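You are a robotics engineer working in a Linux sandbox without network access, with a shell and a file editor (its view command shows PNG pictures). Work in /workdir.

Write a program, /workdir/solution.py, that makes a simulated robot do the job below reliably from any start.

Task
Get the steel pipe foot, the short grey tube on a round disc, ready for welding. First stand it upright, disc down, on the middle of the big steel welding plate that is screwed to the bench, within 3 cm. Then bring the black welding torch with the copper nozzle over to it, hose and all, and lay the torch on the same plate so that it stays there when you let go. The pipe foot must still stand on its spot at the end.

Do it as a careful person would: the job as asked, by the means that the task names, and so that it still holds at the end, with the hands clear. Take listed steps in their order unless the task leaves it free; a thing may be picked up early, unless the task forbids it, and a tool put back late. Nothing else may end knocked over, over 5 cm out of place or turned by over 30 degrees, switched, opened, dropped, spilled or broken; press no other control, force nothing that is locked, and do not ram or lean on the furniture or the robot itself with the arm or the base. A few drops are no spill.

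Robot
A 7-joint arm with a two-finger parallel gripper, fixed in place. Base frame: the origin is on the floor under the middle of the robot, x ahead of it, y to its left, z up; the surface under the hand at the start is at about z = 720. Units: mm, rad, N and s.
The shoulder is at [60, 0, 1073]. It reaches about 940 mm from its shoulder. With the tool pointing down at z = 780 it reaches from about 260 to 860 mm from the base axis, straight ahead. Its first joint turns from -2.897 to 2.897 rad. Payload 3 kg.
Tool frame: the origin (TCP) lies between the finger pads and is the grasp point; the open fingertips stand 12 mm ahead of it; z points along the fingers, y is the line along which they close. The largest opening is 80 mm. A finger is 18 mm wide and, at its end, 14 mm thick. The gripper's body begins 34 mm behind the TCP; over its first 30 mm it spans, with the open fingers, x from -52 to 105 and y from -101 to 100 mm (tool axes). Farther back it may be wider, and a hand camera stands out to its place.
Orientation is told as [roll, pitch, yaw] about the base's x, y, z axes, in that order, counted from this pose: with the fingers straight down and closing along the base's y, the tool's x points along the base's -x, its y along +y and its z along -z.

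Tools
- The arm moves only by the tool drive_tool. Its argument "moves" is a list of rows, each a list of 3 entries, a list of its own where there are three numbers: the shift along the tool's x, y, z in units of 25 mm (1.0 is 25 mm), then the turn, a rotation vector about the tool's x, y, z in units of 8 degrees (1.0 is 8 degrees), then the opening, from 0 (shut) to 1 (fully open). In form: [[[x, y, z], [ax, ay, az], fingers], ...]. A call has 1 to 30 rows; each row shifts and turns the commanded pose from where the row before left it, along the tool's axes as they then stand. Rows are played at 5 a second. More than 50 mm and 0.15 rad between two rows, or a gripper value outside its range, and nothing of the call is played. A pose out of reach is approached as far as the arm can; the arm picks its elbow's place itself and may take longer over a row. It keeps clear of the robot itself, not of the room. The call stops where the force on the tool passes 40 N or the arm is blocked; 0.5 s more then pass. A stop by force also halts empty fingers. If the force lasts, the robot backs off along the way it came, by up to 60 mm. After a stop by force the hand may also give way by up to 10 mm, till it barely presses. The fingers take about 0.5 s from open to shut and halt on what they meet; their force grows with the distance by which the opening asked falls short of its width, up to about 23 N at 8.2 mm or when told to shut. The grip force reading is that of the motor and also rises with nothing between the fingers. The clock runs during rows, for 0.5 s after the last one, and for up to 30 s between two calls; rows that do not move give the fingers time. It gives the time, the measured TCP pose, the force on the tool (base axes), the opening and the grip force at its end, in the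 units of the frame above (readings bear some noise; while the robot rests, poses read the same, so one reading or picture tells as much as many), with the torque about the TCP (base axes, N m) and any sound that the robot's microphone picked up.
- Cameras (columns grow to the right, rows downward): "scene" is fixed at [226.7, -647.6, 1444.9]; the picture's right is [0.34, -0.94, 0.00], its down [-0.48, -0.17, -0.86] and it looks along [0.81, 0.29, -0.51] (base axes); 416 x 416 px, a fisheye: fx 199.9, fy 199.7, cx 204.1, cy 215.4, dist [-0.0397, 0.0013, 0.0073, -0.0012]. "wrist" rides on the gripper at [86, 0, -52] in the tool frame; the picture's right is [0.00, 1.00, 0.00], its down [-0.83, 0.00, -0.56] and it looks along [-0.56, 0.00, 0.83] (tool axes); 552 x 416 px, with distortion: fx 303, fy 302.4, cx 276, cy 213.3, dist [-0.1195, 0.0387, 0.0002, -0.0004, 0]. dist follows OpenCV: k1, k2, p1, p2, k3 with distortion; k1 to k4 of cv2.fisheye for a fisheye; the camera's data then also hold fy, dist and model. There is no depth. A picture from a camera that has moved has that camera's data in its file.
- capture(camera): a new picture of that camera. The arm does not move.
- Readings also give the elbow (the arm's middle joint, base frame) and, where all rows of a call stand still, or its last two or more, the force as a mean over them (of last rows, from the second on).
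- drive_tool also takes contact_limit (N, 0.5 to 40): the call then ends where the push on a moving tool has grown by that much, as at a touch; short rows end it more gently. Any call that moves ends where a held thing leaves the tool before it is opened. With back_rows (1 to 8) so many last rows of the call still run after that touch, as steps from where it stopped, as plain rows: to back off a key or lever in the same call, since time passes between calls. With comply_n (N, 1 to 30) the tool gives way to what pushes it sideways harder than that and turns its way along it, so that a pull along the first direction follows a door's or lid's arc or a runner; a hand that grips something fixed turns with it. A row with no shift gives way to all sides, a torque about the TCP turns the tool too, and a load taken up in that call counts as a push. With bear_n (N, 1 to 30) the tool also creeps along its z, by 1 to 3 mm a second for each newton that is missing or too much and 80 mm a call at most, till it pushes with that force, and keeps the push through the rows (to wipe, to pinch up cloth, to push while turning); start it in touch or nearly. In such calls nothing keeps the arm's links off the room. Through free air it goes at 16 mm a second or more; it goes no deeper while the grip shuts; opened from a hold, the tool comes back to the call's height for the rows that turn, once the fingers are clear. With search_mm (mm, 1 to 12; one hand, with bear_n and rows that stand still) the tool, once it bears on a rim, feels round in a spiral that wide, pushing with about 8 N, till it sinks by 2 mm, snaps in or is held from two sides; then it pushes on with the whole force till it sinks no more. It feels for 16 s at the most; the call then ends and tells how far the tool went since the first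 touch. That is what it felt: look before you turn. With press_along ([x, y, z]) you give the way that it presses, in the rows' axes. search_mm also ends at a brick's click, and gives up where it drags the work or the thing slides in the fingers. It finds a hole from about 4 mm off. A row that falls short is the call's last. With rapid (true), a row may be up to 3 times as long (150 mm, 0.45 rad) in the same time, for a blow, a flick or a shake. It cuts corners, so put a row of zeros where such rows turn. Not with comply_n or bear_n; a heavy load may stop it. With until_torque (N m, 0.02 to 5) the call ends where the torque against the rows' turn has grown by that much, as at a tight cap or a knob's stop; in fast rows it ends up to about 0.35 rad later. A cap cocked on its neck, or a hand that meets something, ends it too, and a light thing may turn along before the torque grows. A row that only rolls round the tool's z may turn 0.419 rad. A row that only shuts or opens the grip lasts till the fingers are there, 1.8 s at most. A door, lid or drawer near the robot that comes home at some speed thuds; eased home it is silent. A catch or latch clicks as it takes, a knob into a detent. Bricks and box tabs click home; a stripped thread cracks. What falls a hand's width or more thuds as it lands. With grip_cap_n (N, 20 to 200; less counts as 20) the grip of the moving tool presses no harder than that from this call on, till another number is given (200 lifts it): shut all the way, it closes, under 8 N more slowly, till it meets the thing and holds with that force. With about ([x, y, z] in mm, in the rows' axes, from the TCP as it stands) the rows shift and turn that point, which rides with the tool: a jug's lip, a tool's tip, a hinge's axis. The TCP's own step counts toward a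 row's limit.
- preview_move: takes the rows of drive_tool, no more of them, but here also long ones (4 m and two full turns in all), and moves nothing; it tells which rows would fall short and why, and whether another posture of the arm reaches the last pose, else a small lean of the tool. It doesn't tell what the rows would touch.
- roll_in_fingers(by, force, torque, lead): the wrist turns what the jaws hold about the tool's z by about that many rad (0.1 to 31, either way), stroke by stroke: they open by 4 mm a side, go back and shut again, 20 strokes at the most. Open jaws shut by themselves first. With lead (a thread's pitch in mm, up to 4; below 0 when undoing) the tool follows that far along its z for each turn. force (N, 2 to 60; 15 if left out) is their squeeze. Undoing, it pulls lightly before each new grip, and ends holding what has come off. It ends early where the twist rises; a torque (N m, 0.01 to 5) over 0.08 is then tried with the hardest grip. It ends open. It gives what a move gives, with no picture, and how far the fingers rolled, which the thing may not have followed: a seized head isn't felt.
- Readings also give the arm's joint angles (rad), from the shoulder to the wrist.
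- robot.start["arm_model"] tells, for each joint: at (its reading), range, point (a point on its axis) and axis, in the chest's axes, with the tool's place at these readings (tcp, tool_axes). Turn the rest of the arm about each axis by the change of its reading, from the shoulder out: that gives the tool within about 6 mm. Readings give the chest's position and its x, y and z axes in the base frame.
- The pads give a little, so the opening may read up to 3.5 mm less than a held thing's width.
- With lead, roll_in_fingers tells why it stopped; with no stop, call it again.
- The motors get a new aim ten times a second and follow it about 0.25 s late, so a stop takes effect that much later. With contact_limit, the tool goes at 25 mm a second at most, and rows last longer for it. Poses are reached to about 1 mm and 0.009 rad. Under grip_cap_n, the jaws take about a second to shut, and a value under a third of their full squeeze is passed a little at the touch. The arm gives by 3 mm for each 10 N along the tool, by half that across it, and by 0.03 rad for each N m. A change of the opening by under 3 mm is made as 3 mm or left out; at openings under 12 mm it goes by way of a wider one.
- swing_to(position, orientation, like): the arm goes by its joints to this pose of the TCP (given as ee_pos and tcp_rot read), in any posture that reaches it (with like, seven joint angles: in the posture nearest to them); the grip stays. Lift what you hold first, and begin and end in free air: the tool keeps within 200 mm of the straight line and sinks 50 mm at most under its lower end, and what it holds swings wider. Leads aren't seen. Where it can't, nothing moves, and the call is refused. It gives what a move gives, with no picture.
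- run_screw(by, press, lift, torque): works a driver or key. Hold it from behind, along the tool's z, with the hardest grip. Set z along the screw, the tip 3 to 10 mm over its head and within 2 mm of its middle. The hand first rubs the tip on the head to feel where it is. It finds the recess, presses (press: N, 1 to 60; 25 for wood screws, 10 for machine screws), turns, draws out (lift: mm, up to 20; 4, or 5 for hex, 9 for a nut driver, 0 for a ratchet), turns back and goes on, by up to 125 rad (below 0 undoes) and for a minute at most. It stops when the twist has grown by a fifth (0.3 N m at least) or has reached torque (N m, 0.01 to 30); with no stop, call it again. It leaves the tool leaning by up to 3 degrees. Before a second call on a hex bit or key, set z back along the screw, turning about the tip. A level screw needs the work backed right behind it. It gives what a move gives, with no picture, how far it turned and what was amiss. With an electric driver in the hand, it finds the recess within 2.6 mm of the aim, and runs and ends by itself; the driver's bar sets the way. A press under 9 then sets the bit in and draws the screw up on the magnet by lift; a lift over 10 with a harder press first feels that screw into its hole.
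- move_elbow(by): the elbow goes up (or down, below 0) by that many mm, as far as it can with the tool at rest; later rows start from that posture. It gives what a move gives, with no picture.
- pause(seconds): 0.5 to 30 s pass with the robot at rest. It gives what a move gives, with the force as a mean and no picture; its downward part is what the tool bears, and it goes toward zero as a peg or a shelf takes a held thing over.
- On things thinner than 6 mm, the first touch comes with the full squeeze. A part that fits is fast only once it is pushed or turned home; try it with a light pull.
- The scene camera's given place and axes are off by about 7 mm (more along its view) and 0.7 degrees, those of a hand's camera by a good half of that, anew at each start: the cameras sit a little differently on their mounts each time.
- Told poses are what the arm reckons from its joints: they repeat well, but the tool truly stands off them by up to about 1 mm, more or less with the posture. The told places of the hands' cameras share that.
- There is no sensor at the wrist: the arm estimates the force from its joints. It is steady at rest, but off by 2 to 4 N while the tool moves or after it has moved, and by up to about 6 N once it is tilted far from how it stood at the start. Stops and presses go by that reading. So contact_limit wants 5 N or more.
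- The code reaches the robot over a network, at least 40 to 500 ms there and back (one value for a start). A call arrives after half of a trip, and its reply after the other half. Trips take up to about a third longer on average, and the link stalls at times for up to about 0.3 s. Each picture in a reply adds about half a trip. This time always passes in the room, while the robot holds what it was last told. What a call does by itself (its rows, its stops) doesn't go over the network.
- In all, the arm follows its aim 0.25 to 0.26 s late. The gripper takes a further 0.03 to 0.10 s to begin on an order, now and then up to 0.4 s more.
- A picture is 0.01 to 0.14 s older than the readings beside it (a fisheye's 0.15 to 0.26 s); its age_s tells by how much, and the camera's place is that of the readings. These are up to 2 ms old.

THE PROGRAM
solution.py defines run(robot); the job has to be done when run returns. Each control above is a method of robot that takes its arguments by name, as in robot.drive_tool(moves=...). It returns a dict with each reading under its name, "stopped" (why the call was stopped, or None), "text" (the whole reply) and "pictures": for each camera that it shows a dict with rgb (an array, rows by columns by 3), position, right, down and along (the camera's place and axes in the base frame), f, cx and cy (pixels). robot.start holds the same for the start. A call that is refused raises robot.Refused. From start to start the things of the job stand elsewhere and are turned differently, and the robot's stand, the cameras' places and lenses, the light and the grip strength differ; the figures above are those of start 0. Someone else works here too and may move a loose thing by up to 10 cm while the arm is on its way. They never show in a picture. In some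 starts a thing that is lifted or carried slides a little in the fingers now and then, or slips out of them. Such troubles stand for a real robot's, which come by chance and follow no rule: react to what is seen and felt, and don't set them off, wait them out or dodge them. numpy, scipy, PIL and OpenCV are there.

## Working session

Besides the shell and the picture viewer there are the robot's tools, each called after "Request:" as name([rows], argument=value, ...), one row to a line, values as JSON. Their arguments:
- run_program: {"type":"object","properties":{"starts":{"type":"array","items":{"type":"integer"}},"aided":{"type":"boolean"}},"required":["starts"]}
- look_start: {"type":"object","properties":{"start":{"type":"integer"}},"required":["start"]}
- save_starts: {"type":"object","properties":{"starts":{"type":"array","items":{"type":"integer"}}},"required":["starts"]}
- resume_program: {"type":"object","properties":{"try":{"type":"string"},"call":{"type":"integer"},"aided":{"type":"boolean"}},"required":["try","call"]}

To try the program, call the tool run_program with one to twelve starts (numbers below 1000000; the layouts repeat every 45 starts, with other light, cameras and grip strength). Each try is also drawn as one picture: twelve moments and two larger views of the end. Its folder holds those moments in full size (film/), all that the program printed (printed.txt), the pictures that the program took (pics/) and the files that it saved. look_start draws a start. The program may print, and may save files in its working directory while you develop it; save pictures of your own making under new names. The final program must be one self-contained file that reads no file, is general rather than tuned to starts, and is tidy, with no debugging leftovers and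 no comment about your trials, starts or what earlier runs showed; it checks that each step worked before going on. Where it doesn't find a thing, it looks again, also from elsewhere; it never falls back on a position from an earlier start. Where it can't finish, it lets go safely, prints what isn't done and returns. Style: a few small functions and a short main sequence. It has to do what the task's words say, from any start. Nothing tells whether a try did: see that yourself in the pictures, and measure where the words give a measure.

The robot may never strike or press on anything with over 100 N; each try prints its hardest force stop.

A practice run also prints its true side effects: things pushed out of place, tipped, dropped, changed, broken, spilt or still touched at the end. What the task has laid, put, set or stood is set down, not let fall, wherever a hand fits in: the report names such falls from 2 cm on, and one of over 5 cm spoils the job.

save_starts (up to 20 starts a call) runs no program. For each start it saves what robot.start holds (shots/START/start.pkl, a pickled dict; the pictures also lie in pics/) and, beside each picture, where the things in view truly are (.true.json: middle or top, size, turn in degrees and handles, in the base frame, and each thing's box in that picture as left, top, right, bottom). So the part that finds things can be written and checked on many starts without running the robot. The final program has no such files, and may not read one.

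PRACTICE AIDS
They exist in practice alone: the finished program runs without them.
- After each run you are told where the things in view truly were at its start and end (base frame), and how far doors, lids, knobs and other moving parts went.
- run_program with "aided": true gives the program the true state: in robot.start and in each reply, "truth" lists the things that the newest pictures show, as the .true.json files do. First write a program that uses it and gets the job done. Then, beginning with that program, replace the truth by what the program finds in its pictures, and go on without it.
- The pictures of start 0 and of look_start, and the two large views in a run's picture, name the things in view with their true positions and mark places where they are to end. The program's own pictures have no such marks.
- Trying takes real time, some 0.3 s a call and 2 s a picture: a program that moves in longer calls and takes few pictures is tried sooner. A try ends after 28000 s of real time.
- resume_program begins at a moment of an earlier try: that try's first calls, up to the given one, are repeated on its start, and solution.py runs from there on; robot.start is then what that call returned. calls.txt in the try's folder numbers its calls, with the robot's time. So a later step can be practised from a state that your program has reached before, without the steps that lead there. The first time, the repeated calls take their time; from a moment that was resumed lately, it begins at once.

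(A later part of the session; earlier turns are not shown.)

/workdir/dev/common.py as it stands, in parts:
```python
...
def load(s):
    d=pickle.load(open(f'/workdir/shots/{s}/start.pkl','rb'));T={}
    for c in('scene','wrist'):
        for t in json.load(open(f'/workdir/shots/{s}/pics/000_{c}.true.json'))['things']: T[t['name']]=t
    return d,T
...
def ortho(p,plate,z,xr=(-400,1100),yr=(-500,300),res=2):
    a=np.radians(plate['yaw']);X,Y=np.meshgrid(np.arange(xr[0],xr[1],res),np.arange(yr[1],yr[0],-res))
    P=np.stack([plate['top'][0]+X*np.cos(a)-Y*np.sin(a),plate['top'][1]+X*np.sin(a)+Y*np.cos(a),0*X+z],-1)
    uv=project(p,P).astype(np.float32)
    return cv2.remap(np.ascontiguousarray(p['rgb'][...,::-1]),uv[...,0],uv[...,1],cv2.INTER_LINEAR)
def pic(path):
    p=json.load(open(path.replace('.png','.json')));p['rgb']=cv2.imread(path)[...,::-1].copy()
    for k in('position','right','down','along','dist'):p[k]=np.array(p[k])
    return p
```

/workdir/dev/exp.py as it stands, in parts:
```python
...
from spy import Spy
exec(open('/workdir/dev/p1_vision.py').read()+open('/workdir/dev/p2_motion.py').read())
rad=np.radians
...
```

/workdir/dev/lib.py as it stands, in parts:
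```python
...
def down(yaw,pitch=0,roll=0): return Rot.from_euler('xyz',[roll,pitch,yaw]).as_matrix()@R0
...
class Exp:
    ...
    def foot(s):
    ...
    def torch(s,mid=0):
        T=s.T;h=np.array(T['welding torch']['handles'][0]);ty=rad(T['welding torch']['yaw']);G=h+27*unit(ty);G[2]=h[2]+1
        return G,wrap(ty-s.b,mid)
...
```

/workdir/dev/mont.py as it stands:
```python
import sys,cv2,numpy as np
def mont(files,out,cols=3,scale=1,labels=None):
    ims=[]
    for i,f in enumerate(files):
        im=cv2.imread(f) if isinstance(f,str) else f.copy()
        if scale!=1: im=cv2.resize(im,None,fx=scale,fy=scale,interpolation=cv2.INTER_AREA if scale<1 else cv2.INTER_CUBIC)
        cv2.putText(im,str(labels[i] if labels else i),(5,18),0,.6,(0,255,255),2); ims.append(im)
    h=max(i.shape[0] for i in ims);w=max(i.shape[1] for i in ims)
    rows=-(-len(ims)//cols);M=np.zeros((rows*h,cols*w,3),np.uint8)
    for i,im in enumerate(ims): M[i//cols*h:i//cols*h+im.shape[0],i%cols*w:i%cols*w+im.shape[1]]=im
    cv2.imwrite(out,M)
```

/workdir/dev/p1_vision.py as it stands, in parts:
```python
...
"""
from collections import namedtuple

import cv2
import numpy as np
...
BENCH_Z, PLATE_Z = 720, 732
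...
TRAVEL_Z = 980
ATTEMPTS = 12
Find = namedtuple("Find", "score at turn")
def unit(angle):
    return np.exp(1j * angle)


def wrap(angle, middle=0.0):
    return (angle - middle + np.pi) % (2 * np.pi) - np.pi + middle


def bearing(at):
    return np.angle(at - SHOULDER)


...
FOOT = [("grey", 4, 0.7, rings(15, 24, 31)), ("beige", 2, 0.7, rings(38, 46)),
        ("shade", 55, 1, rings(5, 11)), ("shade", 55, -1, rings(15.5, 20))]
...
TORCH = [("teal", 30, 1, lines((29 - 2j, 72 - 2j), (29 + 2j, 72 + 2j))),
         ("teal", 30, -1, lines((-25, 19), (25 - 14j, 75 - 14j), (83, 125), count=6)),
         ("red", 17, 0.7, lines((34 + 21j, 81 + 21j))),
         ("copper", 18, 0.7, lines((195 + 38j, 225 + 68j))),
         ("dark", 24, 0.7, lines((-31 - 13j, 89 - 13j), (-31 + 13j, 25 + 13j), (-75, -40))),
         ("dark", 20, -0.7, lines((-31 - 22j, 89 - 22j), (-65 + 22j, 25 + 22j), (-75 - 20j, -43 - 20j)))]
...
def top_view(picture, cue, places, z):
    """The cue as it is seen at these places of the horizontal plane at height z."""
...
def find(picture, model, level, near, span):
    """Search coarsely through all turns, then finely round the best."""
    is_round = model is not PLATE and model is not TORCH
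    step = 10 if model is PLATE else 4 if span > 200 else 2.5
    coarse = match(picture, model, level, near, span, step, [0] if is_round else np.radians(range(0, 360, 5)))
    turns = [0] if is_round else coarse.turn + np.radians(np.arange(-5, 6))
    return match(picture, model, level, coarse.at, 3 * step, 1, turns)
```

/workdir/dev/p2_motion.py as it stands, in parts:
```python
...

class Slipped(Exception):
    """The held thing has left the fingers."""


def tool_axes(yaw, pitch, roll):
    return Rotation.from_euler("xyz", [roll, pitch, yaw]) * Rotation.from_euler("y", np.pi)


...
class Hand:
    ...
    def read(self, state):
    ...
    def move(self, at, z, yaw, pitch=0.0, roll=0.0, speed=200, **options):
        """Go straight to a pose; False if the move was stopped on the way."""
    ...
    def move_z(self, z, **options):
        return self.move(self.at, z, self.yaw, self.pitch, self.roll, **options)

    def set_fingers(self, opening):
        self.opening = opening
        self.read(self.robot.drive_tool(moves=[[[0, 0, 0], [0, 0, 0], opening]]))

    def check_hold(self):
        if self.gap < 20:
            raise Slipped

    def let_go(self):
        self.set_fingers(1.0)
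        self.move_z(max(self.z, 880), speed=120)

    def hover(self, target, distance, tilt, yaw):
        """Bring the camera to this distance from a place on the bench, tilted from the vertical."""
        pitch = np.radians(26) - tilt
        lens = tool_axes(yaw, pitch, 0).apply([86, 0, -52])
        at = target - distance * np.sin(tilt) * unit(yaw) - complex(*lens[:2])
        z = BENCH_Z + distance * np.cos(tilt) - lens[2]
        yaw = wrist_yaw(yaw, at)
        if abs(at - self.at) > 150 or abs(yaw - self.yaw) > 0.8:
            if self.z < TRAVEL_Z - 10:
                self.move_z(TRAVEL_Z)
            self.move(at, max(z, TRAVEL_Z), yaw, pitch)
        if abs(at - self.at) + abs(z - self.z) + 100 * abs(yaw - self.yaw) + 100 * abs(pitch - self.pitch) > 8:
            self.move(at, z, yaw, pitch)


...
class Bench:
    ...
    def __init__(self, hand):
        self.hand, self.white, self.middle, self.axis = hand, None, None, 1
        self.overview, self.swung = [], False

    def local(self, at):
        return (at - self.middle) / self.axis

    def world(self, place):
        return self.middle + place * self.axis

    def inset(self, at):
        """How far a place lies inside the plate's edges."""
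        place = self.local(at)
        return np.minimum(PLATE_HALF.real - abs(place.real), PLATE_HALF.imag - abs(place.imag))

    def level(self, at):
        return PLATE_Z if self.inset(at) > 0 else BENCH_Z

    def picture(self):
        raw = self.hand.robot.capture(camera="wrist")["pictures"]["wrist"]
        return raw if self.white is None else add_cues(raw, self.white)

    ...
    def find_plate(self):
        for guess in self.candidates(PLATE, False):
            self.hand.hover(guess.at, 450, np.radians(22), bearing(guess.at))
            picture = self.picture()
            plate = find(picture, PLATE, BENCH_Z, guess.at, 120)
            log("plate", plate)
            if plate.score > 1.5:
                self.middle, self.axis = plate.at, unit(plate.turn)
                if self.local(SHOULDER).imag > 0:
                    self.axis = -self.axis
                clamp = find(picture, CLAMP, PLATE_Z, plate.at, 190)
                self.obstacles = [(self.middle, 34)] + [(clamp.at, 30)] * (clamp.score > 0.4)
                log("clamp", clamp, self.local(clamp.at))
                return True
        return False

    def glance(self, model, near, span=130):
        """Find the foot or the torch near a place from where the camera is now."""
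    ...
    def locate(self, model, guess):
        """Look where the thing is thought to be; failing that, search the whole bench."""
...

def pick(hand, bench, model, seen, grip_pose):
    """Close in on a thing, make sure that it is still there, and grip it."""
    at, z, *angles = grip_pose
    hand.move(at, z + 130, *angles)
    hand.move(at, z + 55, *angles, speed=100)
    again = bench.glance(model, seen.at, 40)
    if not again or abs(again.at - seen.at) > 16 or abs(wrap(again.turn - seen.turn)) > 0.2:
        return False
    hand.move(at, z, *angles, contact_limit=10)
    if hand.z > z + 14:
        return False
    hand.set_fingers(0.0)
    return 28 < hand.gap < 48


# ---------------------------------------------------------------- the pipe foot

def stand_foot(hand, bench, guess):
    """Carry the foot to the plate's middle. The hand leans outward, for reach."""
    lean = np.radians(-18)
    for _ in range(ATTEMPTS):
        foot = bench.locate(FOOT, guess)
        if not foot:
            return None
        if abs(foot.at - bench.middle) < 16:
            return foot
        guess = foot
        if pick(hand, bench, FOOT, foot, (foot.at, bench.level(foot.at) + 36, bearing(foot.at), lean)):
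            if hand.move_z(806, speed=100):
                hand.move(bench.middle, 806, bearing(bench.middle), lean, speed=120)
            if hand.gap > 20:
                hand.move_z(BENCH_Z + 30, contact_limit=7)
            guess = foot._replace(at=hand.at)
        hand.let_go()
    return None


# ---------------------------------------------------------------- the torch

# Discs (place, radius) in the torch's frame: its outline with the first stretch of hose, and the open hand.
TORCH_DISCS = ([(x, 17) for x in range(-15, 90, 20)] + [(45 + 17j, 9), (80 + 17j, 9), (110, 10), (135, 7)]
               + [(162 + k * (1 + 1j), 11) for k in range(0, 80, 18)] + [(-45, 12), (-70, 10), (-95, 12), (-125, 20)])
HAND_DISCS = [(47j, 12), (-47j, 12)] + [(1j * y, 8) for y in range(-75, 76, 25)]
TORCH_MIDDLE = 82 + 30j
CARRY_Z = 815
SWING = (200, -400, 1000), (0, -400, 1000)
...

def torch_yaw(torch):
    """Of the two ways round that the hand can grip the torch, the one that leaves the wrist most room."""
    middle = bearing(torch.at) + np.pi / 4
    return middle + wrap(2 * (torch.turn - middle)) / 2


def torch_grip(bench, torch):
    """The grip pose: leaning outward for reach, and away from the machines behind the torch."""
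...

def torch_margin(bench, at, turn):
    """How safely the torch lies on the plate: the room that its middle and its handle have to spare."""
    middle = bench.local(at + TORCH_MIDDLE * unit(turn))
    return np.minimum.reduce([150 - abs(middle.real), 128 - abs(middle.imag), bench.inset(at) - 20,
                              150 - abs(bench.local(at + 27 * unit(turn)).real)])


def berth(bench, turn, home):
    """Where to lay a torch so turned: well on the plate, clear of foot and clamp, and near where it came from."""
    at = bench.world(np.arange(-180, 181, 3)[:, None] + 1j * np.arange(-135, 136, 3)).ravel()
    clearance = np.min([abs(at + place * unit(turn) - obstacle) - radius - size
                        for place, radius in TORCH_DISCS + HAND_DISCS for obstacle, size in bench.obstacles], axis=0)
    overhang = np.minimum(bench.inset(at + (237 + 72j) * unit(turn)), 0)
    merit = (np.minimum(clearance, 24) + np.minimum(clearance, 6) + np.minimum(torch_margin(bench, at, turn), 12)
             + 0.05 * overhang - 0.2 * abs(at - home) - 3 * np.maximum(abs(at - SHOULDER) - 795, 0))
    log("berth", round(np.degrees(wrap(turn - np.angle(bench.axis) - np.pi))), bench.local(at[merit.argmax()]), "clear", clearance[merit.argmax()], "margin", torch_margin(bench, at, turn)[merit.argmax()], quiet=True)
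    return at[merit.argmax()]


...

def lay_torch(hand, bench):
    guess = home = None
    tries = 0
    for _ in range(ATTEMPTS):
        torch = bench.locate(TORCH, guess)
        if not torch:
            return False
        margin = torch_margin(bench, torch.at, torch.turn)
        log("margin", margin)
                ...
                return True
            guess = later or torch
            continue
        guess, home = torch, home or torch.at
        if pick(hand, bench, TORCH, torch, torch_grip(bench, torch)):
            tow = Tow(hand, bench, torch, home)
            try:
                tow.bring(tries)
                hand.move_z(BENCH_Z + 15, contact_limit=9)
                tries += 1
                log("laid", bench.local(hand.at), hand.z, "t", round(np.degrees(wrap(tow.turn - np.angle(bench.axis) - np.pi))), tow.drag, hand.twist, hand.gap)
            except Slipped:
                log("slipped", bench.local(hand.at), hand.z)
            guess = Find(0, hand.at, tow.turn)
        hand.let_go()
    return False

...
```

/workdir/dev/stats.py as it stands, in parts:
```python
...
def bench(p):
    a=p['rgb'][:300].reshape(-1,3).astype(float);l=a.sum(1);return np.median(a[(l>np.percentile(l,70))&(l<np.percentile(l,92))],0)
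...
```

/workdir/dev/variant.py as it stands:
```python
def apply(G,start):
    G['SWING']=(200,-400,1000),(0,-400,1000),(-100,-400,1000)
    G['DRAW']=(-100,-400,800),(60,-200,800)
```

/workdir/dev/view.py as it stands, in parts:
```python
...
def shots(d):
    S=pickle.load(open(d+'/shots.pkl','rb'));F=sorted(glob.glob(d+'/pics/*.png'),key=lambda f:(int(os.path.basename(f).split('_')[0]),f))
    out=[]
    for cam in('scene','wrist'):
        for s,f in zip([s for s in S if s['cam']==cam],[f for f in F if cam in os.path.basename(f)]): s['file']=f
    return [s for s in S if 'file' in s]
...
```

```bash
cd /workdir/dev; python3 - <<'E'
s=open('p2_motion.py').read()
def rep(a,b,new):
    global s
    i=s.index(a);j=s.index(b,i);s=s[:i]+new+s[j:]
rep('    def set_fingers','    def check_hold','''    def set_fingers(self, *openings):
        self.opening = openings[-1]
        self.read(self.robot.drive_tool(moves=[[[0, 0, 0], [0, 0, 0], opening] for opening in openings]))

''')
rep('    def let_go','    def hover','''    def set_down(self, z):
        """Lower the held thing till it bears; where it meets something early, press on gently."""
        self.move_z(z - 16, contact_limit=8)
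        if self.z > z + 8:
            self.move_z(z - 16, contact_limit=8)

    def let_go(self):
        """Open slowly, so that the thing settles between the fingers, and rise clear of it."""
        held = min(self.gap / 80 + 0.04, 1) if self.gap > 20 else 1
        self.set_fingers(*np.repeat(np.linspace(held, 1, 13 if held < 1 else 1), 2).tolist())
        self.move_z(max(self.z, 880), speed=120)

''')
s=s.replace("hand.move_z(BENCH_Z + 30, contact_limit=7)","hand.set_down(PLATE_Z + 36)")
rep('CARRY_Z = 815','def torch_yaw','''CARRY_Z, SWING_Z = 812, 1000


''')
rep('def berth','def lay_torch','''def berth(bench, turn, home, near=None):
    """Where to lay a torch so turned: well on the plate, clear of foot and clamp, and near where it came from."""
    at = bench.world(np.arange(-180, 181, 3)[:, None] + 1j * np.arange(-135, 136, 3)).ravel()
    if near is not None:
        at = at[np.argsort(abs(at - near))[:200]]
    clearance = np.min([abs(at + place * unit(turn) - obstacle) - radius - size
                        for place, radius in TORCH_DISCS + HAND_DISCS for obstacle, size in bench.obstacles], axis=0)
    overhang = np.minimum(bench.inset(at + (237 + 72j) * unit(turn)), 0)
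    merit = (np.minimum(clearance, 24) + np.minimum(clearance, 6) + np.minimum(torch_margin(bench, at, turn), 12)
             + 0.05 * overhang - 0.2 * abs(at - home) - 3 * np.maximum(abs(at - SHOULDER) - 795, 0))
    log("berth", round(np.degrees(wrap(turn - np.angle(bench.axis) - np.pi))), bench.local(at[merit.argmax()]), "clear", clearance[merit.argmax()], "margin", torch_margin(bench, at, turn)[merit.argmax()], quiet=True)
    return at[merit.argmax()]


class Tow:
    """Carries the gripped torch and lets it turn the way its hose wants it."""

    def __init__(self, hand, bench, torch, home):
        self.hand, self.bench, self.home = hand, bench, home
        self.offset = np.pi * np.round((hand.yaw - torch.turn) / np.pi)
        self.pitch = hand.pitch
        self.side = np.sign(bench.local(home).real)

    @property
    def turn(self):
        return self.hand.yaw - self.offset

    @property
    def drag(self):
        """How hard the hose pulls the torch back along the bench."""
        return (self.hand.pull / self.bench.axis).real * self.side

    def step(self, at, z, give=0.8):
        hand = self.hand
        hand.move(at, z, hand.yaw + np.clip(give * hand.twist, -0.3, 0.3), self.pitch, speed=120)
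        log("step", self.bench.local(hand.at), round(hand.z), "t", round(np.degrees(wrap(self.turn - np.angle(self.bench.axis) - np.pi))), "drag", self.drag, "twist", hand.twist, "gap", hand.gap, quiet=True)
        hand.check_hold()

    def go(self, aim, z, limit=25):
        """Go in short steps to aim(turn); False where the hose holds back harder than the limit."""
        for _ in range(25):
            way, rise = aim(self.turn) - self.hand.at, z - self.hand.z
            share = min(1, 60 / max(np.hypot(abs(way), rise), 1))
            self.step(self.hand.at + way * share, self.hand.z + rise * share)
            if self.drag > limit:
                return False
            if share == 1:
                break
        return True

    def lane(self, x, y=-130):
        """An aim on the bench, x from the plate's middle towards the torch's home, that keeps the torch in front."""
        def aim(turn):
            depth = max((place * unit(turn) / self.bench.axis).imag for place, _ in TORCH_DISCS)
            return self.bench.world(x * self.side + 1j * min(y, -depth - 30))
        return aim

    def to_berth(self, limit=25):
        return self.go(lambda turn: berth(self.bench, turn, self.home), CARRY_Z, limit)

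    def settle(self):
        """Sink onto the berth, giving way less and less, so that the errors of the twist readings average out."""
        for z, give in ((800, 0.6), (785, 0.45), (772, 0.35), (760, 0.3)):
            self.step(berth(self.bench, self.turn, self.home, self.hand.at), z, give)
        self.hand.set_down(PLATE_Z + 17)

    def bring(self, tries):
        """Bring the torch over its berth, with slack in the hose if it holds back."""
        self.hand.move_z(790, speed=60)
        self.hand.check_hold()
        x = self.bench.local(self.hand.at).real * self.side
        easy = tries == 0
        if x > 260:
            self.go(self.lane(x - 30), 790)
            easy = easy and self.go(self.lane(230), 800, 4.0)
        easy = easy and self.to_berth(4.0) and self.drag < 2.5
        log("easy", easy, self.drag, self.bench.local(self.hand.at))
        if easy:
            return
        if x > 260 or not self.bench.swung:
            here = self.hand.at
            self.go(lambda turn: here, SWING_Z)
            self.go(self.lane(200, -400), SWING_Z)
            self.go(self.lane(-100, -400), SWING_Z)
            self.bench.swung = True
        else:
            self.go(self.lane(100, -160), CARRY_Z)
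        self.go(self.lane(-170, -400), 780)
        log("drawn", self.drag)
        self.go(self.lane(40, -180), 790)
        self.to_berth()


''')
s=s.replace("hand.move_z(BENCH_Z + 15, contact_limit=9)","tow.settle()")
s=s.replace("[(self.middle, 34)]","[(self.middle, 28)]")
open('p2_motion.py','w').write(s)
open('variant.py','w').write('def apply(G,start): pass\n')
E
./build
```

```text
(no output)
```

Request:
run_program(starts=[91,8,16,14,3,21], aided=true)

```text
start 91: the program ran to its end; ended at 143 s after 92 calls; force stops 0; side effects: none; picture: runs/021_start91/film.png
truly, at the start (base frame, mm): steel pipe foot middle [475.0, -86.0, 747.0], turned 86.0 degrees; welding plate top [750.0, 90.0, 732.0], turned -90.0 degrees; welding torch middle [458.0, -373.0, 735.0], turned -7.0 degrees; torch trigger middle [479.0, -367.0, 735.0], slid to -0.0 (shut 0.0, open 5.0)
truly, at the end (base frame, mm): steel pipe foot middle [763.0, 73.0, 759.0], turned 109.0 degrees; welding plate top [750.0, 90.0, 732.0], turned -90.0 degrees; welding torch middle [649.0, -45.0, 747.0], turned -48.0 degrees
truly, parts that move: torch trigger slides from 0 (shut) to 5 (open) mm: -0 at the start, -0 to -0 on the way, -0 at the end; drive wheel turns from 0 (shut) to 360 (open) degrees: 0 at the start, 0 to 0 on the way, 0 at the end; bench grinder start button slides from 0 (shut) to 5 (open) mm: -0 at the start, -0 to -0 on the way, -0 at the end; bench grinder stop button slides from 0 (shut) to 5 (open) mm: -0 at the start, -0 to -0 on the way, -0 at the end; welder power switch turns from 0 (shut) to 90 (open) degrees: 90 at the start, 90 to 90 on the way, 90 at the end

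start 8: the program ran to its end; ended at 130 s after 84 calls; force stops 0; side effects: none; picture: runs/021_start8/film.png
truly, at the start (base frame, mm): steel pipe foot middle [487.0, 304.0, 747.0], turned -25.0 degrees; welding plate top [466.0, 594.0, 732.0], turned -45.0 degrees; welding torch middle [774.0, 28.0, 735.0], turned 61.0 degrees; torch trigger middle [776.0, 50.0, 735.0], slid to -0.0 (shut 0.0, open 5.0)
truly, at the end (base frame, mm): steel pipe foot middle [489.0, 592.0, 759.0], turned -5.0 degrees; welding plate top [466.0, 594.0, 732.0], turned -45.0 degrees; welding torch middle [506.0, 428.0, 747.0], turned 6.0 degrees
truly, parts that move: torch trigger slides from 0 (shut) to 5 (open) mm: -0 at the start, -0 to -0 on the way, -0 at the end; drive wheel turns from 0 (shut) to 360 (open) degrees: 0 at the start, 0 to 0 on the way, 0 at the end; bench grinder stop button slides from 0 (shut) to 5 (open) mm: -0 at the start, -0 to -0 on the way, -0 at the end; welder power switch turns from 0 (shut) to 90 (open) degrees: 90 at the start, 90 to 90 on the way, 90 at the end; bench grinder start button slides from 0 (shut) to 5 (open) mm: -0 at the start, -0 to -0 on the way, -0 at the end; spool lid turns from 0 (shut) to 100 (open) degrees: -0 at the start, -0 to -0 on the way, -0 at the end; upper bench drawer slides from 0 (shut) to 360 (open) mm: 0 at the start, 0 to 0 on the way, 0 at the end

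start 16: the program ran to its end; ended at 178 s after 96 calls; force stops 0; side effects: none; picture: runs/021_start16/film.png
truly, at the start (base frame, mm): steel pipe foot middle [493.0, 354.0, 747.0], turned 33.0 degrees; welding plate top [537.0, 665.0, 732.0], turned -45.0 degrees; welding torch middle [702.0, 79.0, 735.0], turned 51.0 degrees
truly, at the end (base frame, mm): steel pipe foot middle [554.0, 662.0, 759.0], turned 48.0 degrees; welding plate top [537.0, 665.0, 732.0], turned -45.0 degrees; welding torch middle [555.0, 501.0, 747.0], turned -14.0 degrees
truly, parts that move: drive wheel turns from 0 (shut) to 360 (open) degrees: 0 at the start, 0 to 0 on the way, 0 at the end; bench grinder stop button slides from 0 (shut) to 5 (open) mm: -0 at the start, -0 to -0 on the way, -0 at the end; torch trigger slides from 0 (shut) to 5 (open) mm: -0 at the start, -0 to -0 on the way, -0 at the end; bench grinder start button slides from 0 (shut) to 5 (open) mm: -0 at the start, -0 to -0 on the way, -0 at the end; upper bench drawer slides from 0 (shut) to 360 (open) mm: 0 at the start, 0 to 0 on the way, 0 at the end

start 14: the program ran to its end; ended at 145 s after 87 calls; force stops 0; side effects: none; picture: runs/021_start14/film.png
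truly, at the start (base frame, mm): steel pipe foot middle [331.0, 500.0, 747.0], turned -22.0 degrees; welding plate top [502.0, 630.0, 732.0], turned -45.0 degrees; welding torch middle [598.0, 101.0, 735.0], turned 38.0 degrees
truly, at the end (base frame, mm): steel pipe foot middle [519.0, 628.0, 759.0], turned -29.0 degrees; welding plate top [502.0, 630.0, 732.0], turned -45.0 degrees; welding torch middle [521.0, 466.0, 747.0], turned -8.0 degrees
truly, parts that move: drive wheel turns from 0 (shut) to 360 (open) degrees: 0 at the start, 0 to 0 on the way, 0 at the end; torch trigger slides from 0 (shut) to 5 (open) mm: -0 at the start, -0 to -0 on the way, -0 at the end; welder power switch turns from 0 (shut) to 90 (open) degrees: 90 at the start, 90 to 90 on the way, 90 at the end; bench grinder start button slides from 0 (shut) to 5 (open) mm: -0 at the start, -0 to -0 on the way, -0 at the end; bench grinder stop button slides from 0 (shut) to 5 (open) mm: -0 at the start, -0 to -0 on the way, -0 at the end

start 3: the program ran to its end; ended at 220 s after 152 calls; force stops 1, the hardest at 40 N; side effects: none; picture: runs/021_start3/film.png
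truly, at the start (base frame, mm): steel pipe foot middle [382.0, 307.0, 747.0], turned -110.0 degrees; welding plate top [502.0, 629.0, 732.0], turned -45.0 degrees; welding torch middle [737.0, 286.0, 735.0], turned 136.0 degrees
truly, at the end (base frame, mm): steel pipe foot middle [517.0, 633.0, 759.0], turned -100.0 degrees; welding plate top [502.0, 629.0, 732.0], turned -45.0 degrees; welding torch middle [568.0, 471.0, 742.0], turned 76.0 degrees
truly, parts that move: torch trigger slides from 0 (shut) to 5 (open) mm: -0 at the start, -0 to -0 on the way, -0 at the end; drive wheel turns from 0 (shut) to 360 (open) degrees: 0 at the start, 0 to 0 on the way, 0 at the end; bench grinder start button slides from 0 (shut) to 5 (open) mm: -0 at the start, -0 to -0 on the way, -0 at the end; bench grinder stop button slides from 0 (shut) to 5 (open) mm: -0 at the start, -0 to -0 on the way, -0 at the end; bench scale tare button slides from 0 (shut) to 2 (open) mm: -0 at the start, -0 to -0 on the way, -0 at the end

start 21: the program ran to its end; ended at 176 s after 127 calls; force stops 13, the hardest at 47 N; side effects: none; picture: runs/021_start21/film.png
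truly, at the start (base frame, mm): steel pipe foot middle [308.0, 247.0, 747.0], turned -119.0 degrees; welding plate top [467.0, 594.0, 732.0], turned -45.0 degrees; welding torch middle [745.0, 227.0, 744.0], turned -30.0 degrees
truly, at the end (base frame, mm): steel pipe foot middle [479.0, 594.0, 759.0], turned -109.0 degrees; welding plate top [467.0, 594.0, 732.0], turned -45.0 degrees; welding torch middle [745.0, 227.0, 744.0], turned -30.0 degrees
truly, parts that move: drive wheel turns from 0 (shut) to 360 (open) degrees: 0 at the start, 0 to 0 on the way, 0 at the end; welder power switch turns from 0 (shut) to 90 (open) degrees: 90 at the start, 90 to 90 on the way, 90 at the end; current dial turns from -60 (shut) to 60 (open) degrees: 0 at the start, 0 to 0 on the way, 0 at the end; torch trigger slides from 0 (shut) to 5 (open) mm: -0 at the start, -0 to -0 on the way, -0 at the end; bench grinder start button slides from 0 (shut) to 5 (open) mm: -0 at the start, -0 to -0 on the way, -0 at the end; bench grinder stop button slides from 0 (shut) to 5 (open) mm: -0 at the start, -0 to -0 on the way, -0 at the end; trigger mode switch turns from 0 (shut) to 90 (open) degrees: 0 at the start, 0 to 0 on the way, 0 at the end; spool lid turns from 0 (shut) to 100 (open) degrees: -0 at the start, -0 to -0 on the way, -0 at the end
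Not done: the torch does not lie on the plate.
```

```bash
cd /workdir/dev; ./res 91 8 16 14 3 21
```

```text
== 91: margin -303 [grip (432,-223) z720 t83 centre (453,-302) foot (7,3)];easy False 4.4 (340,-148);drawn 4.9;laid (157,-39) 752 t 42 0.86 -0.07 33.9 [grip (161,-38) z733 t42 tilt1 centre (124,-111) foot (7,3)];margin 8.3 [grip (161,-38) t42 tilt1 centre (125,-111) foot (7,3)];END [grip (161,-38) t42 tilt1 centre (125,-111) foot (7,3)];rag (5,-0) 197x202 a3;
== 8: margin -458 [grip (559,-128) z721 t106 tilt1 centre (608,-192) foot (8,5)];easy False 6.1 (409,-151);drawn 5.2;laid (152,-27) 750 t 51 0.63 0.01 34.0 [grip (160,-22) z733 t51 tilt1 centre (134,-99) foot (8,5)];margin 11.1 [grip (160,-22) z733 t51 tilt2 centre (136,-99) foot (8,5)];END [grip (160,-22) z733 t51 tilt2 centre (136,-99) foot (8,5)];rag (-23,10) 198x206 a-4;
== 16: margin -370 [grip (484,-236) z720 t96 centre (521,-308) foot (4,-0)];easy False 4.3 (271,-147);drawn 3.6;laid (159,-45) 750 t 32 1.4 0.04 33.8 [grip (168,-49) t32 centre (119,-114) foot (4,-0)];margin 7.1 [grip (169,-48) t31 centre (119,-113) foot (4,-0)];END [grip (169,-48) t31 centre (119,-113) foot (4,-0)];rag (-47,-5) 195x192 a0;
== 14: margin -283 [grip (412,-236) z720 t83 centre (432,-316) foot (3,1)];easy False 5.2 (324,-150);drawn 5.7;laid (160,-42) 749 t 37 -0.11 0.01 33.9 [grip (161,-42) t37 centre (119,-112) foot (3,1)];margin 12.9 [grip (162,-43) t37 tilt1 centre (119,-113) foot (3,1)];END [grip (162,-43) t37 tilt1 centre (119,-113) foot (3,1)];rag (7,-0) 198x197 a4;
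== 3: margin -253 [grip (323,-117) z720 t-179 centre (399,-86) foot (-2,3)];easy False 4.4 (110,-121);drawn 5.3;laid (84,-24) 748 t 120 0.41 -0.06 33.9 [grip (84,-25) t120 centre (148,-76) foot (-2,3)];margin -6.7 [grip (87,-26) z737 t122 tilt21 centre (150,-76) foot (-2,3)];easy False 0.96 (89,-26);drawn 5.3;laid (79,-19) 745 t 121 0.61 0.00 35.6 [grip (79,-19) z735 t121 tilt7 centre (143,-69) foot (-2,3)];margin -0.46 [grip (81,-19) z737 t121 tilt21 centre (143,-70) foot (-2,3)];easy False -0.45 (84,-20);drawn 5.5;laid (84,-24) 746 t 120 1.0 -0.10 35.9 [grip (84,-23) z735 t120 tilt8 centre (147,-75) foot (-2,3)];margin -5.5 [grip (85,-25) z737 t121 tilt21 centre (148,-75) foot (-2,3)];END [grip (85,-25) z737 t121 tilt21 centre (148,-75) foot (-2,3)];rag (5,10) 199x200 a4;
== 21: margin -340 [grip (511,-24) z726 t15 tilt3 centre (446,-73) foot (-2,-2)];margin -335 [grip (511,-24) z726 t15 tilt3 centre (446,-73) foot (-2,-2)];margin -335 [grip (511,-24) z726 t15 tilt3 centre (446,-73) foot (-2,-2)];margin -335 [grip (511,-24) z726 t15 tilt3 centre (446,-73) foot (-2,-2)];margin -334 [grip (511,-24) z726 t15 tilt3 centre (446,-73) foot (-2,-2)];margin -335 [grip (511,-24) z726 t15 tilt3 centre (446,-73) foot (-2,-2)];margin -333 [grip (511,-24) z726 t15 tilt3 centre (446,-73) foot (-2,-2)];margin -334 [grip (511,-24) z726 t15 tilt3 centre (446,-73) foot (-2,-2)];margin -335 [grip (511,-24) z726 t15 tilt3 centre (446,-73) foot (-2,-2)];margin -334 [grip (511,-24) z726 t15 tilt3 centre (446,-73) foot (-2,-2)];margin -335 [grip (511,-24) z726 t15 tilt3 centre (446,-73) foot (-2,-2)];margin -334 [grip (511,-24) z726 t15 tilt3 centre (446,-73) foot (-2,-2)];END [grip (511,-24) z726 t15 tilt3 centre (446,-73) foot (-2,-2)];rag (-1,2) 197x199 a4;
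```

```bash
cd /workdir/dev; grep -n "passed\|blocked\|force" ../runs/021_start3/log.txt | grep -v "changed by" | cut -c1-230; n=$(grep -n "RESULT margin" ../runs/021_start21/log.txt | head -1 | cut -d: -f1); ./lg 21 $((n-4)) $((n+10)) | cut -c1-200; grep "DETAIL step\|RESULT easy\|laid" ../runs/021_start3/log.txt | head -40 | sed 's/DETAIL step //;s/ gap 3.*//;s/drag //;s/twist //' | tr '\n' ';'
python3 - <<'E'
from view import *
ims=[]
for d,idx in (('021_start21',(7,8,9)),('021_start3',(7,8,9))):
    S=[x for x in shots('/workdir/runs/'+d) if x['cam']=='wrist']
    ims+=[S[i+1]['file'] for i in idx]
mont(ims,'t.png',3,.9)
E
```

```text
187:149s  drive_tool [559, 565, 745] [0, -7, 76] F [0.2, -0.5, -3.0] M [0.02, 0.31, 0.02] g 35.6 q7 -0.44 stopped in row 1: the force on the tool passed its limit at 40 N (the   | T [552, 533, 750] 76.0 7 F [517, 633, 759] 0
43s   [461,569,980] [0,0,55] F [0.7,-0.3,-2.0] M [0.2,0.09,0.0] g 79.8 q7 0.387   | T [802,229,741] -30 3 F [479,594,759] 0
48s   [710,238,978] [0,18,150] F [1.0,0.4,-0.5] M [0.0,0.01,-0.07] g 79.8 q7 -1.621   | T [802,229,741] -30 3 F [479,594,759] 0
48s   [710,237,971] [0,18,150] F [0.5,0.5,0.2] M [0.13,0.04,0.02] g 79.8 q7 -1.613   | T [802,229,741] -30 3 F [479,594,759] 0
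RESULT glance torch s2.58 err(-4,2)1
RESULT margin -340 [grip (511,-24) z726 t15 tilt3 centre (446,-73) foot (-2,-2) tilt0]
55s   [818,201,874] [8,-5,-23] F [-0.2,-0.8,0.1] M [-0.06,-0.12,-0.15] g 79.8 q7 0.937   | T [802,229,741] -30 3 F [479,594,759] 0
56s   [821,198,870] [9,-6,-29] F [-0.4,0.6,0.3] M [-0.04,0.01,0.07] g 79.8 q7 1.045   | T [802,229,741] -30 3 F [479,594,759] 0
58s   [822,199,835] [9,-6,-29] F [0.8,-0.7,0.0] M [0.08,-0.04,-0.05] g 79.8 q7 1.054 row 4:  passed its limit at 40 N (the   | T [802,229,741] -30 3 F [479,594,759] 0
RESULT glance torch s1.88 err(-3,-5)-1
59s   [822,200,833] [10,-6,-29] F [0.9,0.0,-0.7] M [0.25,0.0,-0.14] g 79.8 q7 1.051 row 1:  felt | T [802,229,741] -30 3 F [479,594,759] 0
60s   [822,200,834] [10,-6,-29] F [-1.1,-0.9,0.5] M [0.37,-0.14,-0.04] g 79.8 q7 1.056   | T [802,229,741] -30 3 F [479,594,759] 0
62s   [821,201,879] [9,-6,-29] F [-0.6,0.4,-0.4] M [-0.09,-0.03,-0.18] g 79.8 q7 1.044   | T [802,229,741] -30 3 F [479,594,759] 0
63s   [745,218,971] [0,18,-29] F [0.1,-1.2,0.9] M [0.22,-0.08,-0.16] g 79.8 q7 0.969   | T [802,229,741] -30 3 F [479,594,759] 0
RESULT glance torch s2.57 err(-1,-3)1
RESULT margin -335 [grip (511,-24) z726 t15 tilt3 centre (446,-73) foot (-2,-2) tilt0]
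(292,-130) 790 t -176 0.77 0.04;(233,-130) 800 t -174 2.0 -0.07;(230,-130) 800 t -177 2.3 -0.12;(169,-125) 804 t 177 2.5 -0.27;(110,-121) 808 t 165 4.4 -0.22;RESULT easy False 4.4 (110,-121);(109,-121) 867 t 155 1.9 -0.29;(109,-121) 928 t 142 1.5 -0.26;(109,-121) 988 t 130 1.6 -0.10;(111,-120) 1000 t 126 1.2 -0.01;(129,-178) 1000 t 126 0.27 0.12;(147,-235) 1000 t 131 0.84 0.16;(165,-292) 1000 t 138 2.3 -0.00;(184,-350) 1000 t 138 0.27 0.07;(200,-401) 999 t 141 0.20 0.10;(141,-400) 1000 t 145 2.7 -0.09;(80,-400) 1000 t 141 4.3 -0.28;(20,-400) 1000 t 129 4.7 -0.47;(-40,-400) 1000 t 112 5.6 -0.53;(-100,-401) 999 t 95 4.9 -0.42;(-100,-400) 1000 t 78 3.2 -0.04;(-118,-400) 942 t 76 2.5 -0.00;(-136,-399) 886 t 76 4.0 -0.12;(-154,-400) 828 t 70 3.5 0.03;(-170,-400) 780 t 71 5.3 -0.20;(-129,-358) 783 t 62 0.13 0.28;(-87,-314) 784 t 75 -0.15 0.45;(-45,-270) 786 t 91 2.1 0.16;(-4,-226) 787 t 99 0.70 0.16;(37,-183) 790 t 107 -0.08 0.16;(40,-180) 790 t 114 -0.08 -0.00;(54,-122) 798 t 114 0.41 0.07;(69,-65) 807 t 117 -0.93 0.07;(81,-28) 812 t 120 0.63 -0.00;(84,-23) 801 t 120 1.5 0.06;(84,-24) 784 t 121 1.9 -0.09;(84,-21) 773 t 120 1.5 0.04;(84,-24) 760 t 120 1.1 -0.12;RESULT laid (84,-24) 748 t 120 0.41 -0.06 33.9 [grip (84,-25) z732 t120 tilt0 centre (148,-76) foot (-2,3) tilt0];RESULT easy False 0.96 (89,-26);
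```

View /workdir/dev/t.png

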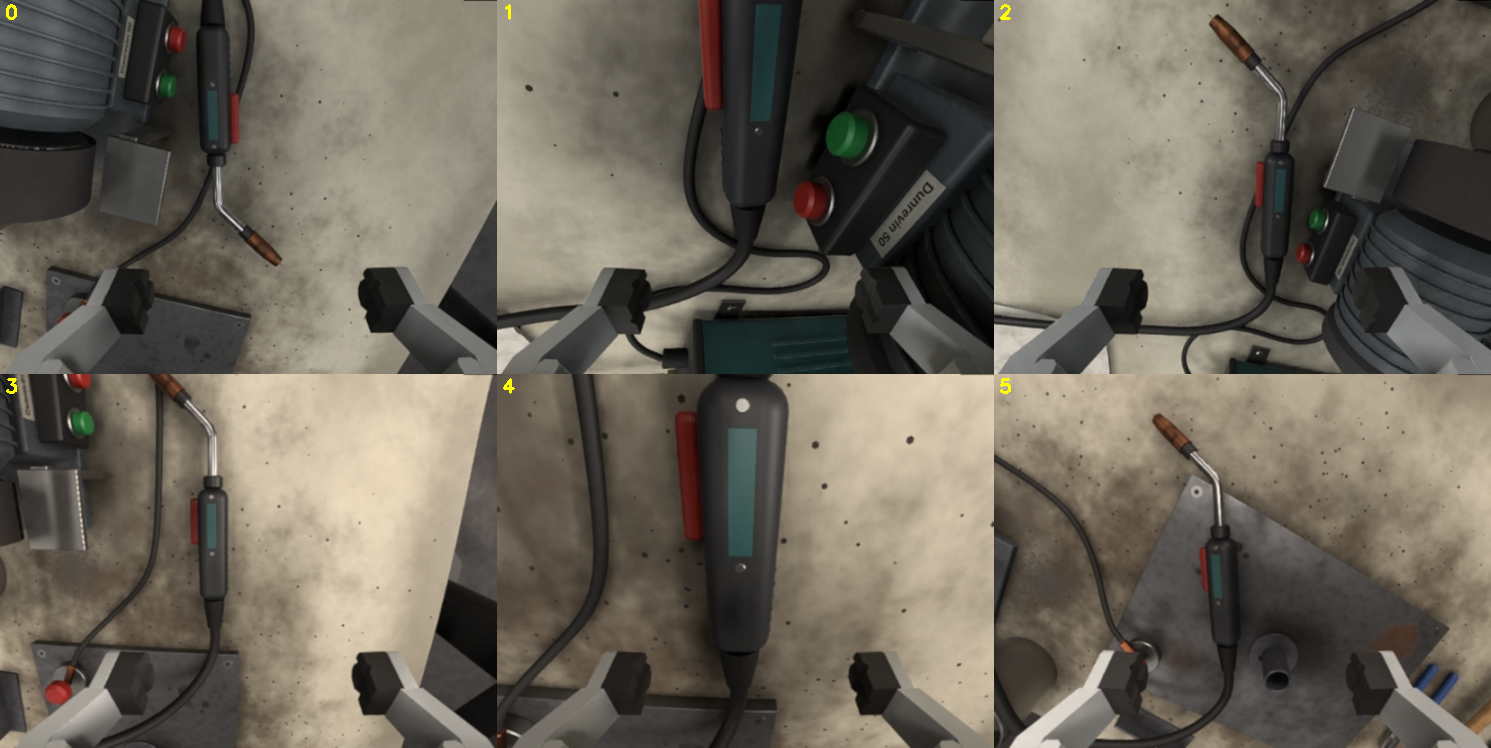

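```bash
cd /workdir/dev; python3 - <<'E'
from common import *
ims=[];L=[]
for s in [3,9,17,28,10,21,27,29,34,38,41,42]:
    d,T=load(s)
    P=dict(T['welding plate']);a=np.radians(P['yaw']);P['top']=np.array(P['top'])+10*np.array([np.cos(a)-np.sin(a),np.sin(a)+np.cos(a),0])
    p=pic(f'/workdir/shots/{s}/pics/000_scene.png')
    ims.append(np.clip(ortho(p,P,726,(-200,1100),(-550,350),2.7)*1.4,0,255).astype(np.uint8));L.append(s)
mont(ims,'t.png',3,1,L)
E
```

```text
(no output)
```

View /workdir/dev/t.png

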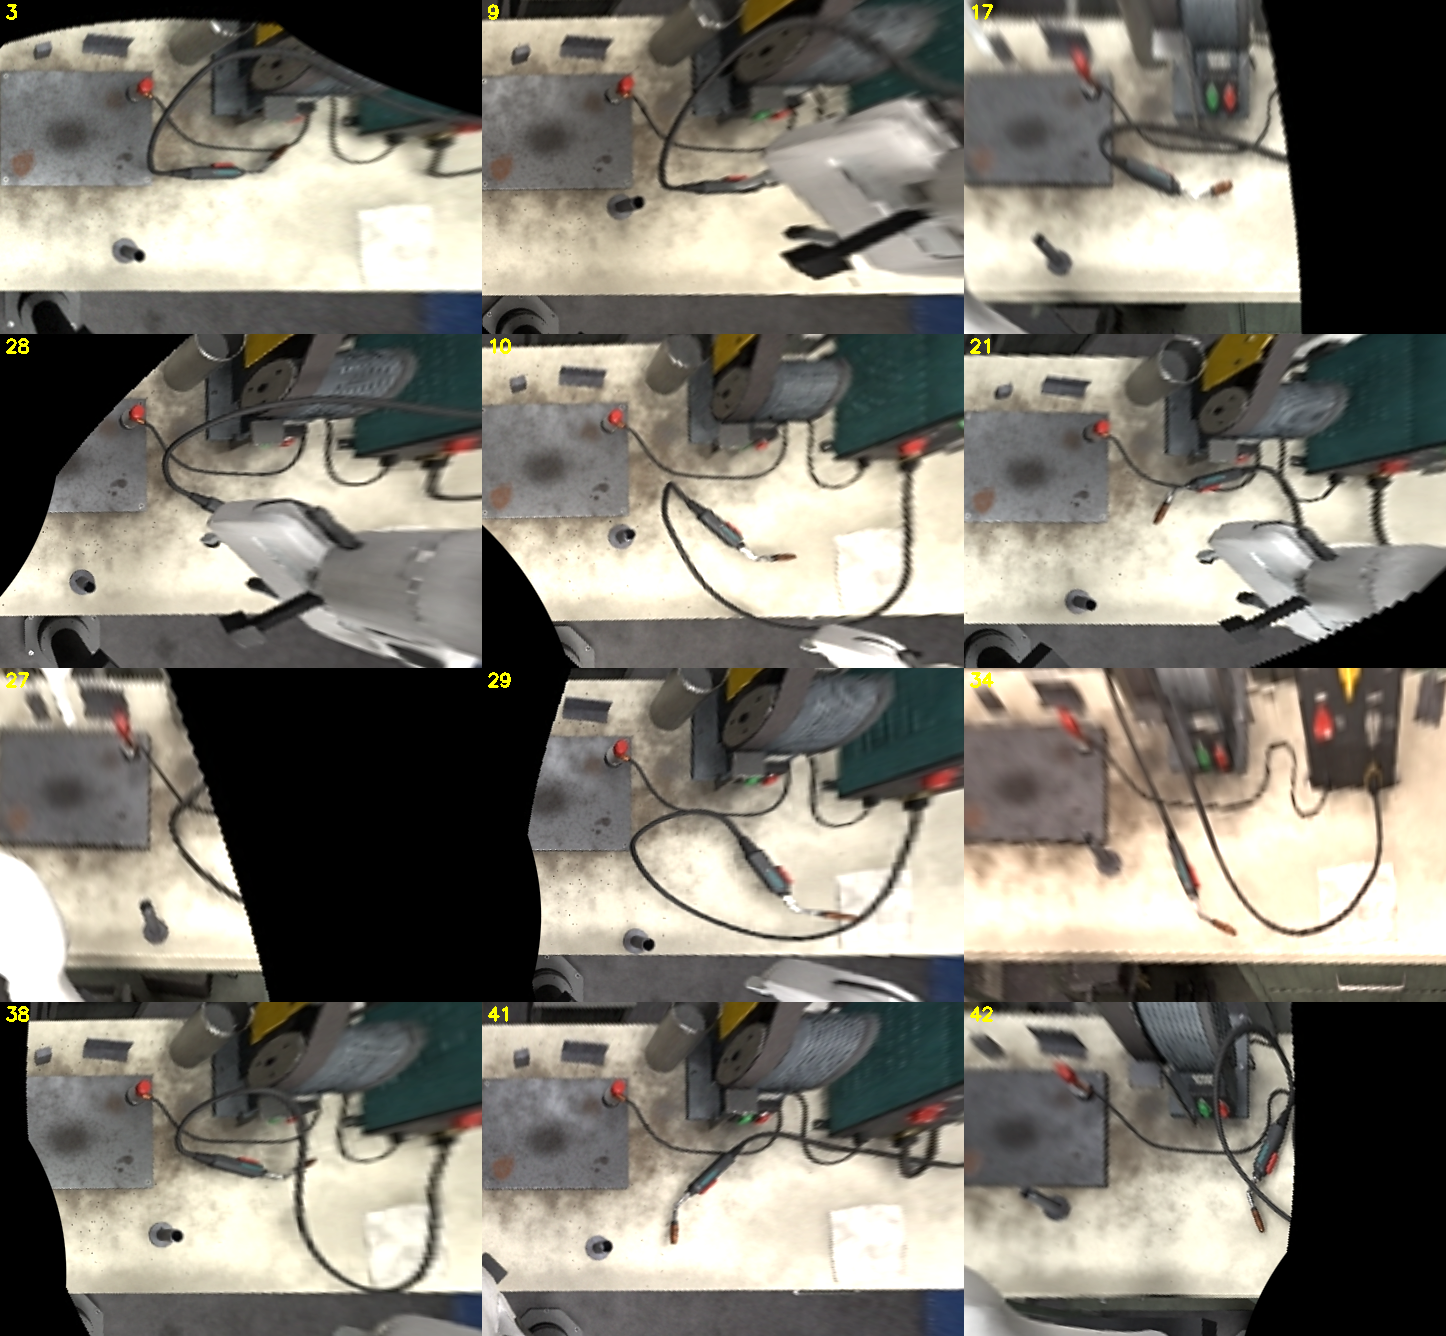

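```bash
cd /workdir/dev; python3 - <<'E'
s=open('p2_motion.py').read()
def rep(a,b,new):
    global s
    i=s.index(a);j=s.index(b,i);s=s[:i]+new+s[j:]
s=s.replace('''        picture = self.picture()
        seen = find(picture, model, self.level(near)''','''        picture = self.latest = self.picture()
        seen = find(picture, model, self.level(near)''')
s=s.replace("self.overview, self.swung = [], False","self.overview, self.latest, self.swung = [], None, False")
rep('def pick','# ---------------------------------------------------------------- the pipe foot','''def pick(hand, bench, model, seen, grip_pose):
    """Close in on a thing, make sure that it is still there, and grip it."""
    at, z, *angles = grip_pose
    hand.move(at, z + 150, *angles)
    if not hand.move(at, z + 55, *angles, contact_limit=10):
        raise Blocked
    again = bench.glance(model, seen.at, 40)
    if not again or abs(again.at - seen.at) > 16 or abs(wrap(again.turn - seen.turn)) > 0.2:
        raise Missed
    hand.grip(at, z, *angles)


''')
rep('class Slipped','def tool_axes','''class Missed(Exception):
    """The thing is not in the fingers, or has left them."""


class Blocked(Missed):
    """The hand met something on its way down."""


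''')
rep('    def check_hold','    def set_down','''    def check_hold(self):
        if self.gap < 10:
            raise Missed

    def grip(self, at, z, *angles):
        self.move(at, z, *angles, contact_limit=10)
        if self.z > z + 14:
            raise Blocked
        self.set_fingers(0.0)
        if self.gap > 48:
            raise Missed
        self.check_hold()

''')
s=s.replace("if self.gap > 20 else 1","if self.gap > 10 else 1")
rep("        guess = foot\n","# ---------------------------------------------------------------- the torch",'''        guess = foot
        with suppress(Missed):
            pick(hand, bench, FOOT, foot, (foot.at, bench.level(foot.at) + 36, bearing(foot.at), lean))
            if hand.move_z(806, speed=100):
                hand.move(bench.middle, 806, bearing(bench.middle), lean, speed=120)
            guess = foot._replace(at=hand.at)
            hand.check_hold()
            hand.set_down(PLATE_Z + 36)
        hand.let_go()
    return None


''')
s=s.replace("def torch_margin",'''def cramped(bench, torch):
    """Whether the last picture shows a machine where the hand's body would come down beside the handle."""
    patch = np.arange(-30, 31, 10)[:, None] + 1j * np.arange(50, 101, 10)
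    sides = [torch.at + side * patch * unit(torch.turn) for side in (1, -1)]
    cover = max(np.mean(top_view(bench.latest, "dark", side, BENCH_Z) * (bench.inset(side) < -10)) for side in sides)
    log("cover", cover)
    return cover > 0.6


def torch_margin''')
s=s.replace("self.offset = np.pi * np.round((hand.yaw - torch.turn) / np.pi)","self.offset = hand.yaw - torch.turn")
rep('def lay_torch','def run','''def pull_out(hand, bench, torch):
    """Draw a torch whose handle can't be reached towards the bench's front by its nozzle."""
    nozzle = Find(0, torch.at + (203 + 42j) * unit(torch.turn), torch.turn + np.pi / 4)
    pose = torch_yaw(nozzle), 0.0
    hand.move(nozzle.at, TRAVEL_Z, *pose)
    hand.move(nozzle.at, 860, *pose)
    hand.grip(nozzle.at, bench.level(nozzle.at) + 19, *pose)
    Tow(hand, bench, torch, torch.at).go(lambda turn: nozzle.at - 150j * bench.axis, hand.z + 4, 12)
    log("laid", "pulled", bench.local(hand.at), hand.gap)


def lay_torch(hand, bench):
    guess = home = None
    tries, blocked = 0, False
    for _ in range(ATTEMPTS):
        guess = torch = bench.locate(TORCH, guess)
        if not torch:
            return False
        margin = torch_margin(bench, torch.at, torch.turn)
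        log("margin", margin)
        if margin > (0 if tries < 3 else -25):
            hand.robot.pause(seconds=3)
            later = bench.glance(TORCH, torch.at)
            if later and abs(later.at - torch.at) < 4:
                return True
            continue
        home = home or torch.at
        try:
            if cramped(bench, torch) or blocked:
                blocked = False
                pull_out(hand, bench, torch)
            else:
                pick(hand, bench, TORCH, torch, torch_grip(bench, torch))
                tow = Tow(hand, bench, torch, home)
                try:
                    tow.bring(tries)
                    tow.settle()
                finally:
                    guess = Find(0, hand.at, tow.turn)
                tries += 1
                log("laid", bench.local(hand.at), hand.z, "t", round(np.degrees(wrap(tow.turn - np.angle(bench.axis) - np.pi))), tow.drag, hand.twist, hand.gap)
        except Missed as trouble:
            blocked = isinstance(trouble, Blocked)
            log("slipped", type(trouble).__name__, bench.local(hand.at), hand.z)
        hand.let_go()
    return False


''')
open('p2_motion.py','w').write(s)
s=open('p1_vision.py').read().replace("from collections import namedtuple\n","from collections import namedtuple\nfrom contextlib import suppress\n");open('p1_vision.py','w').write(s)
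E
./build
```

```text
(no output)
```

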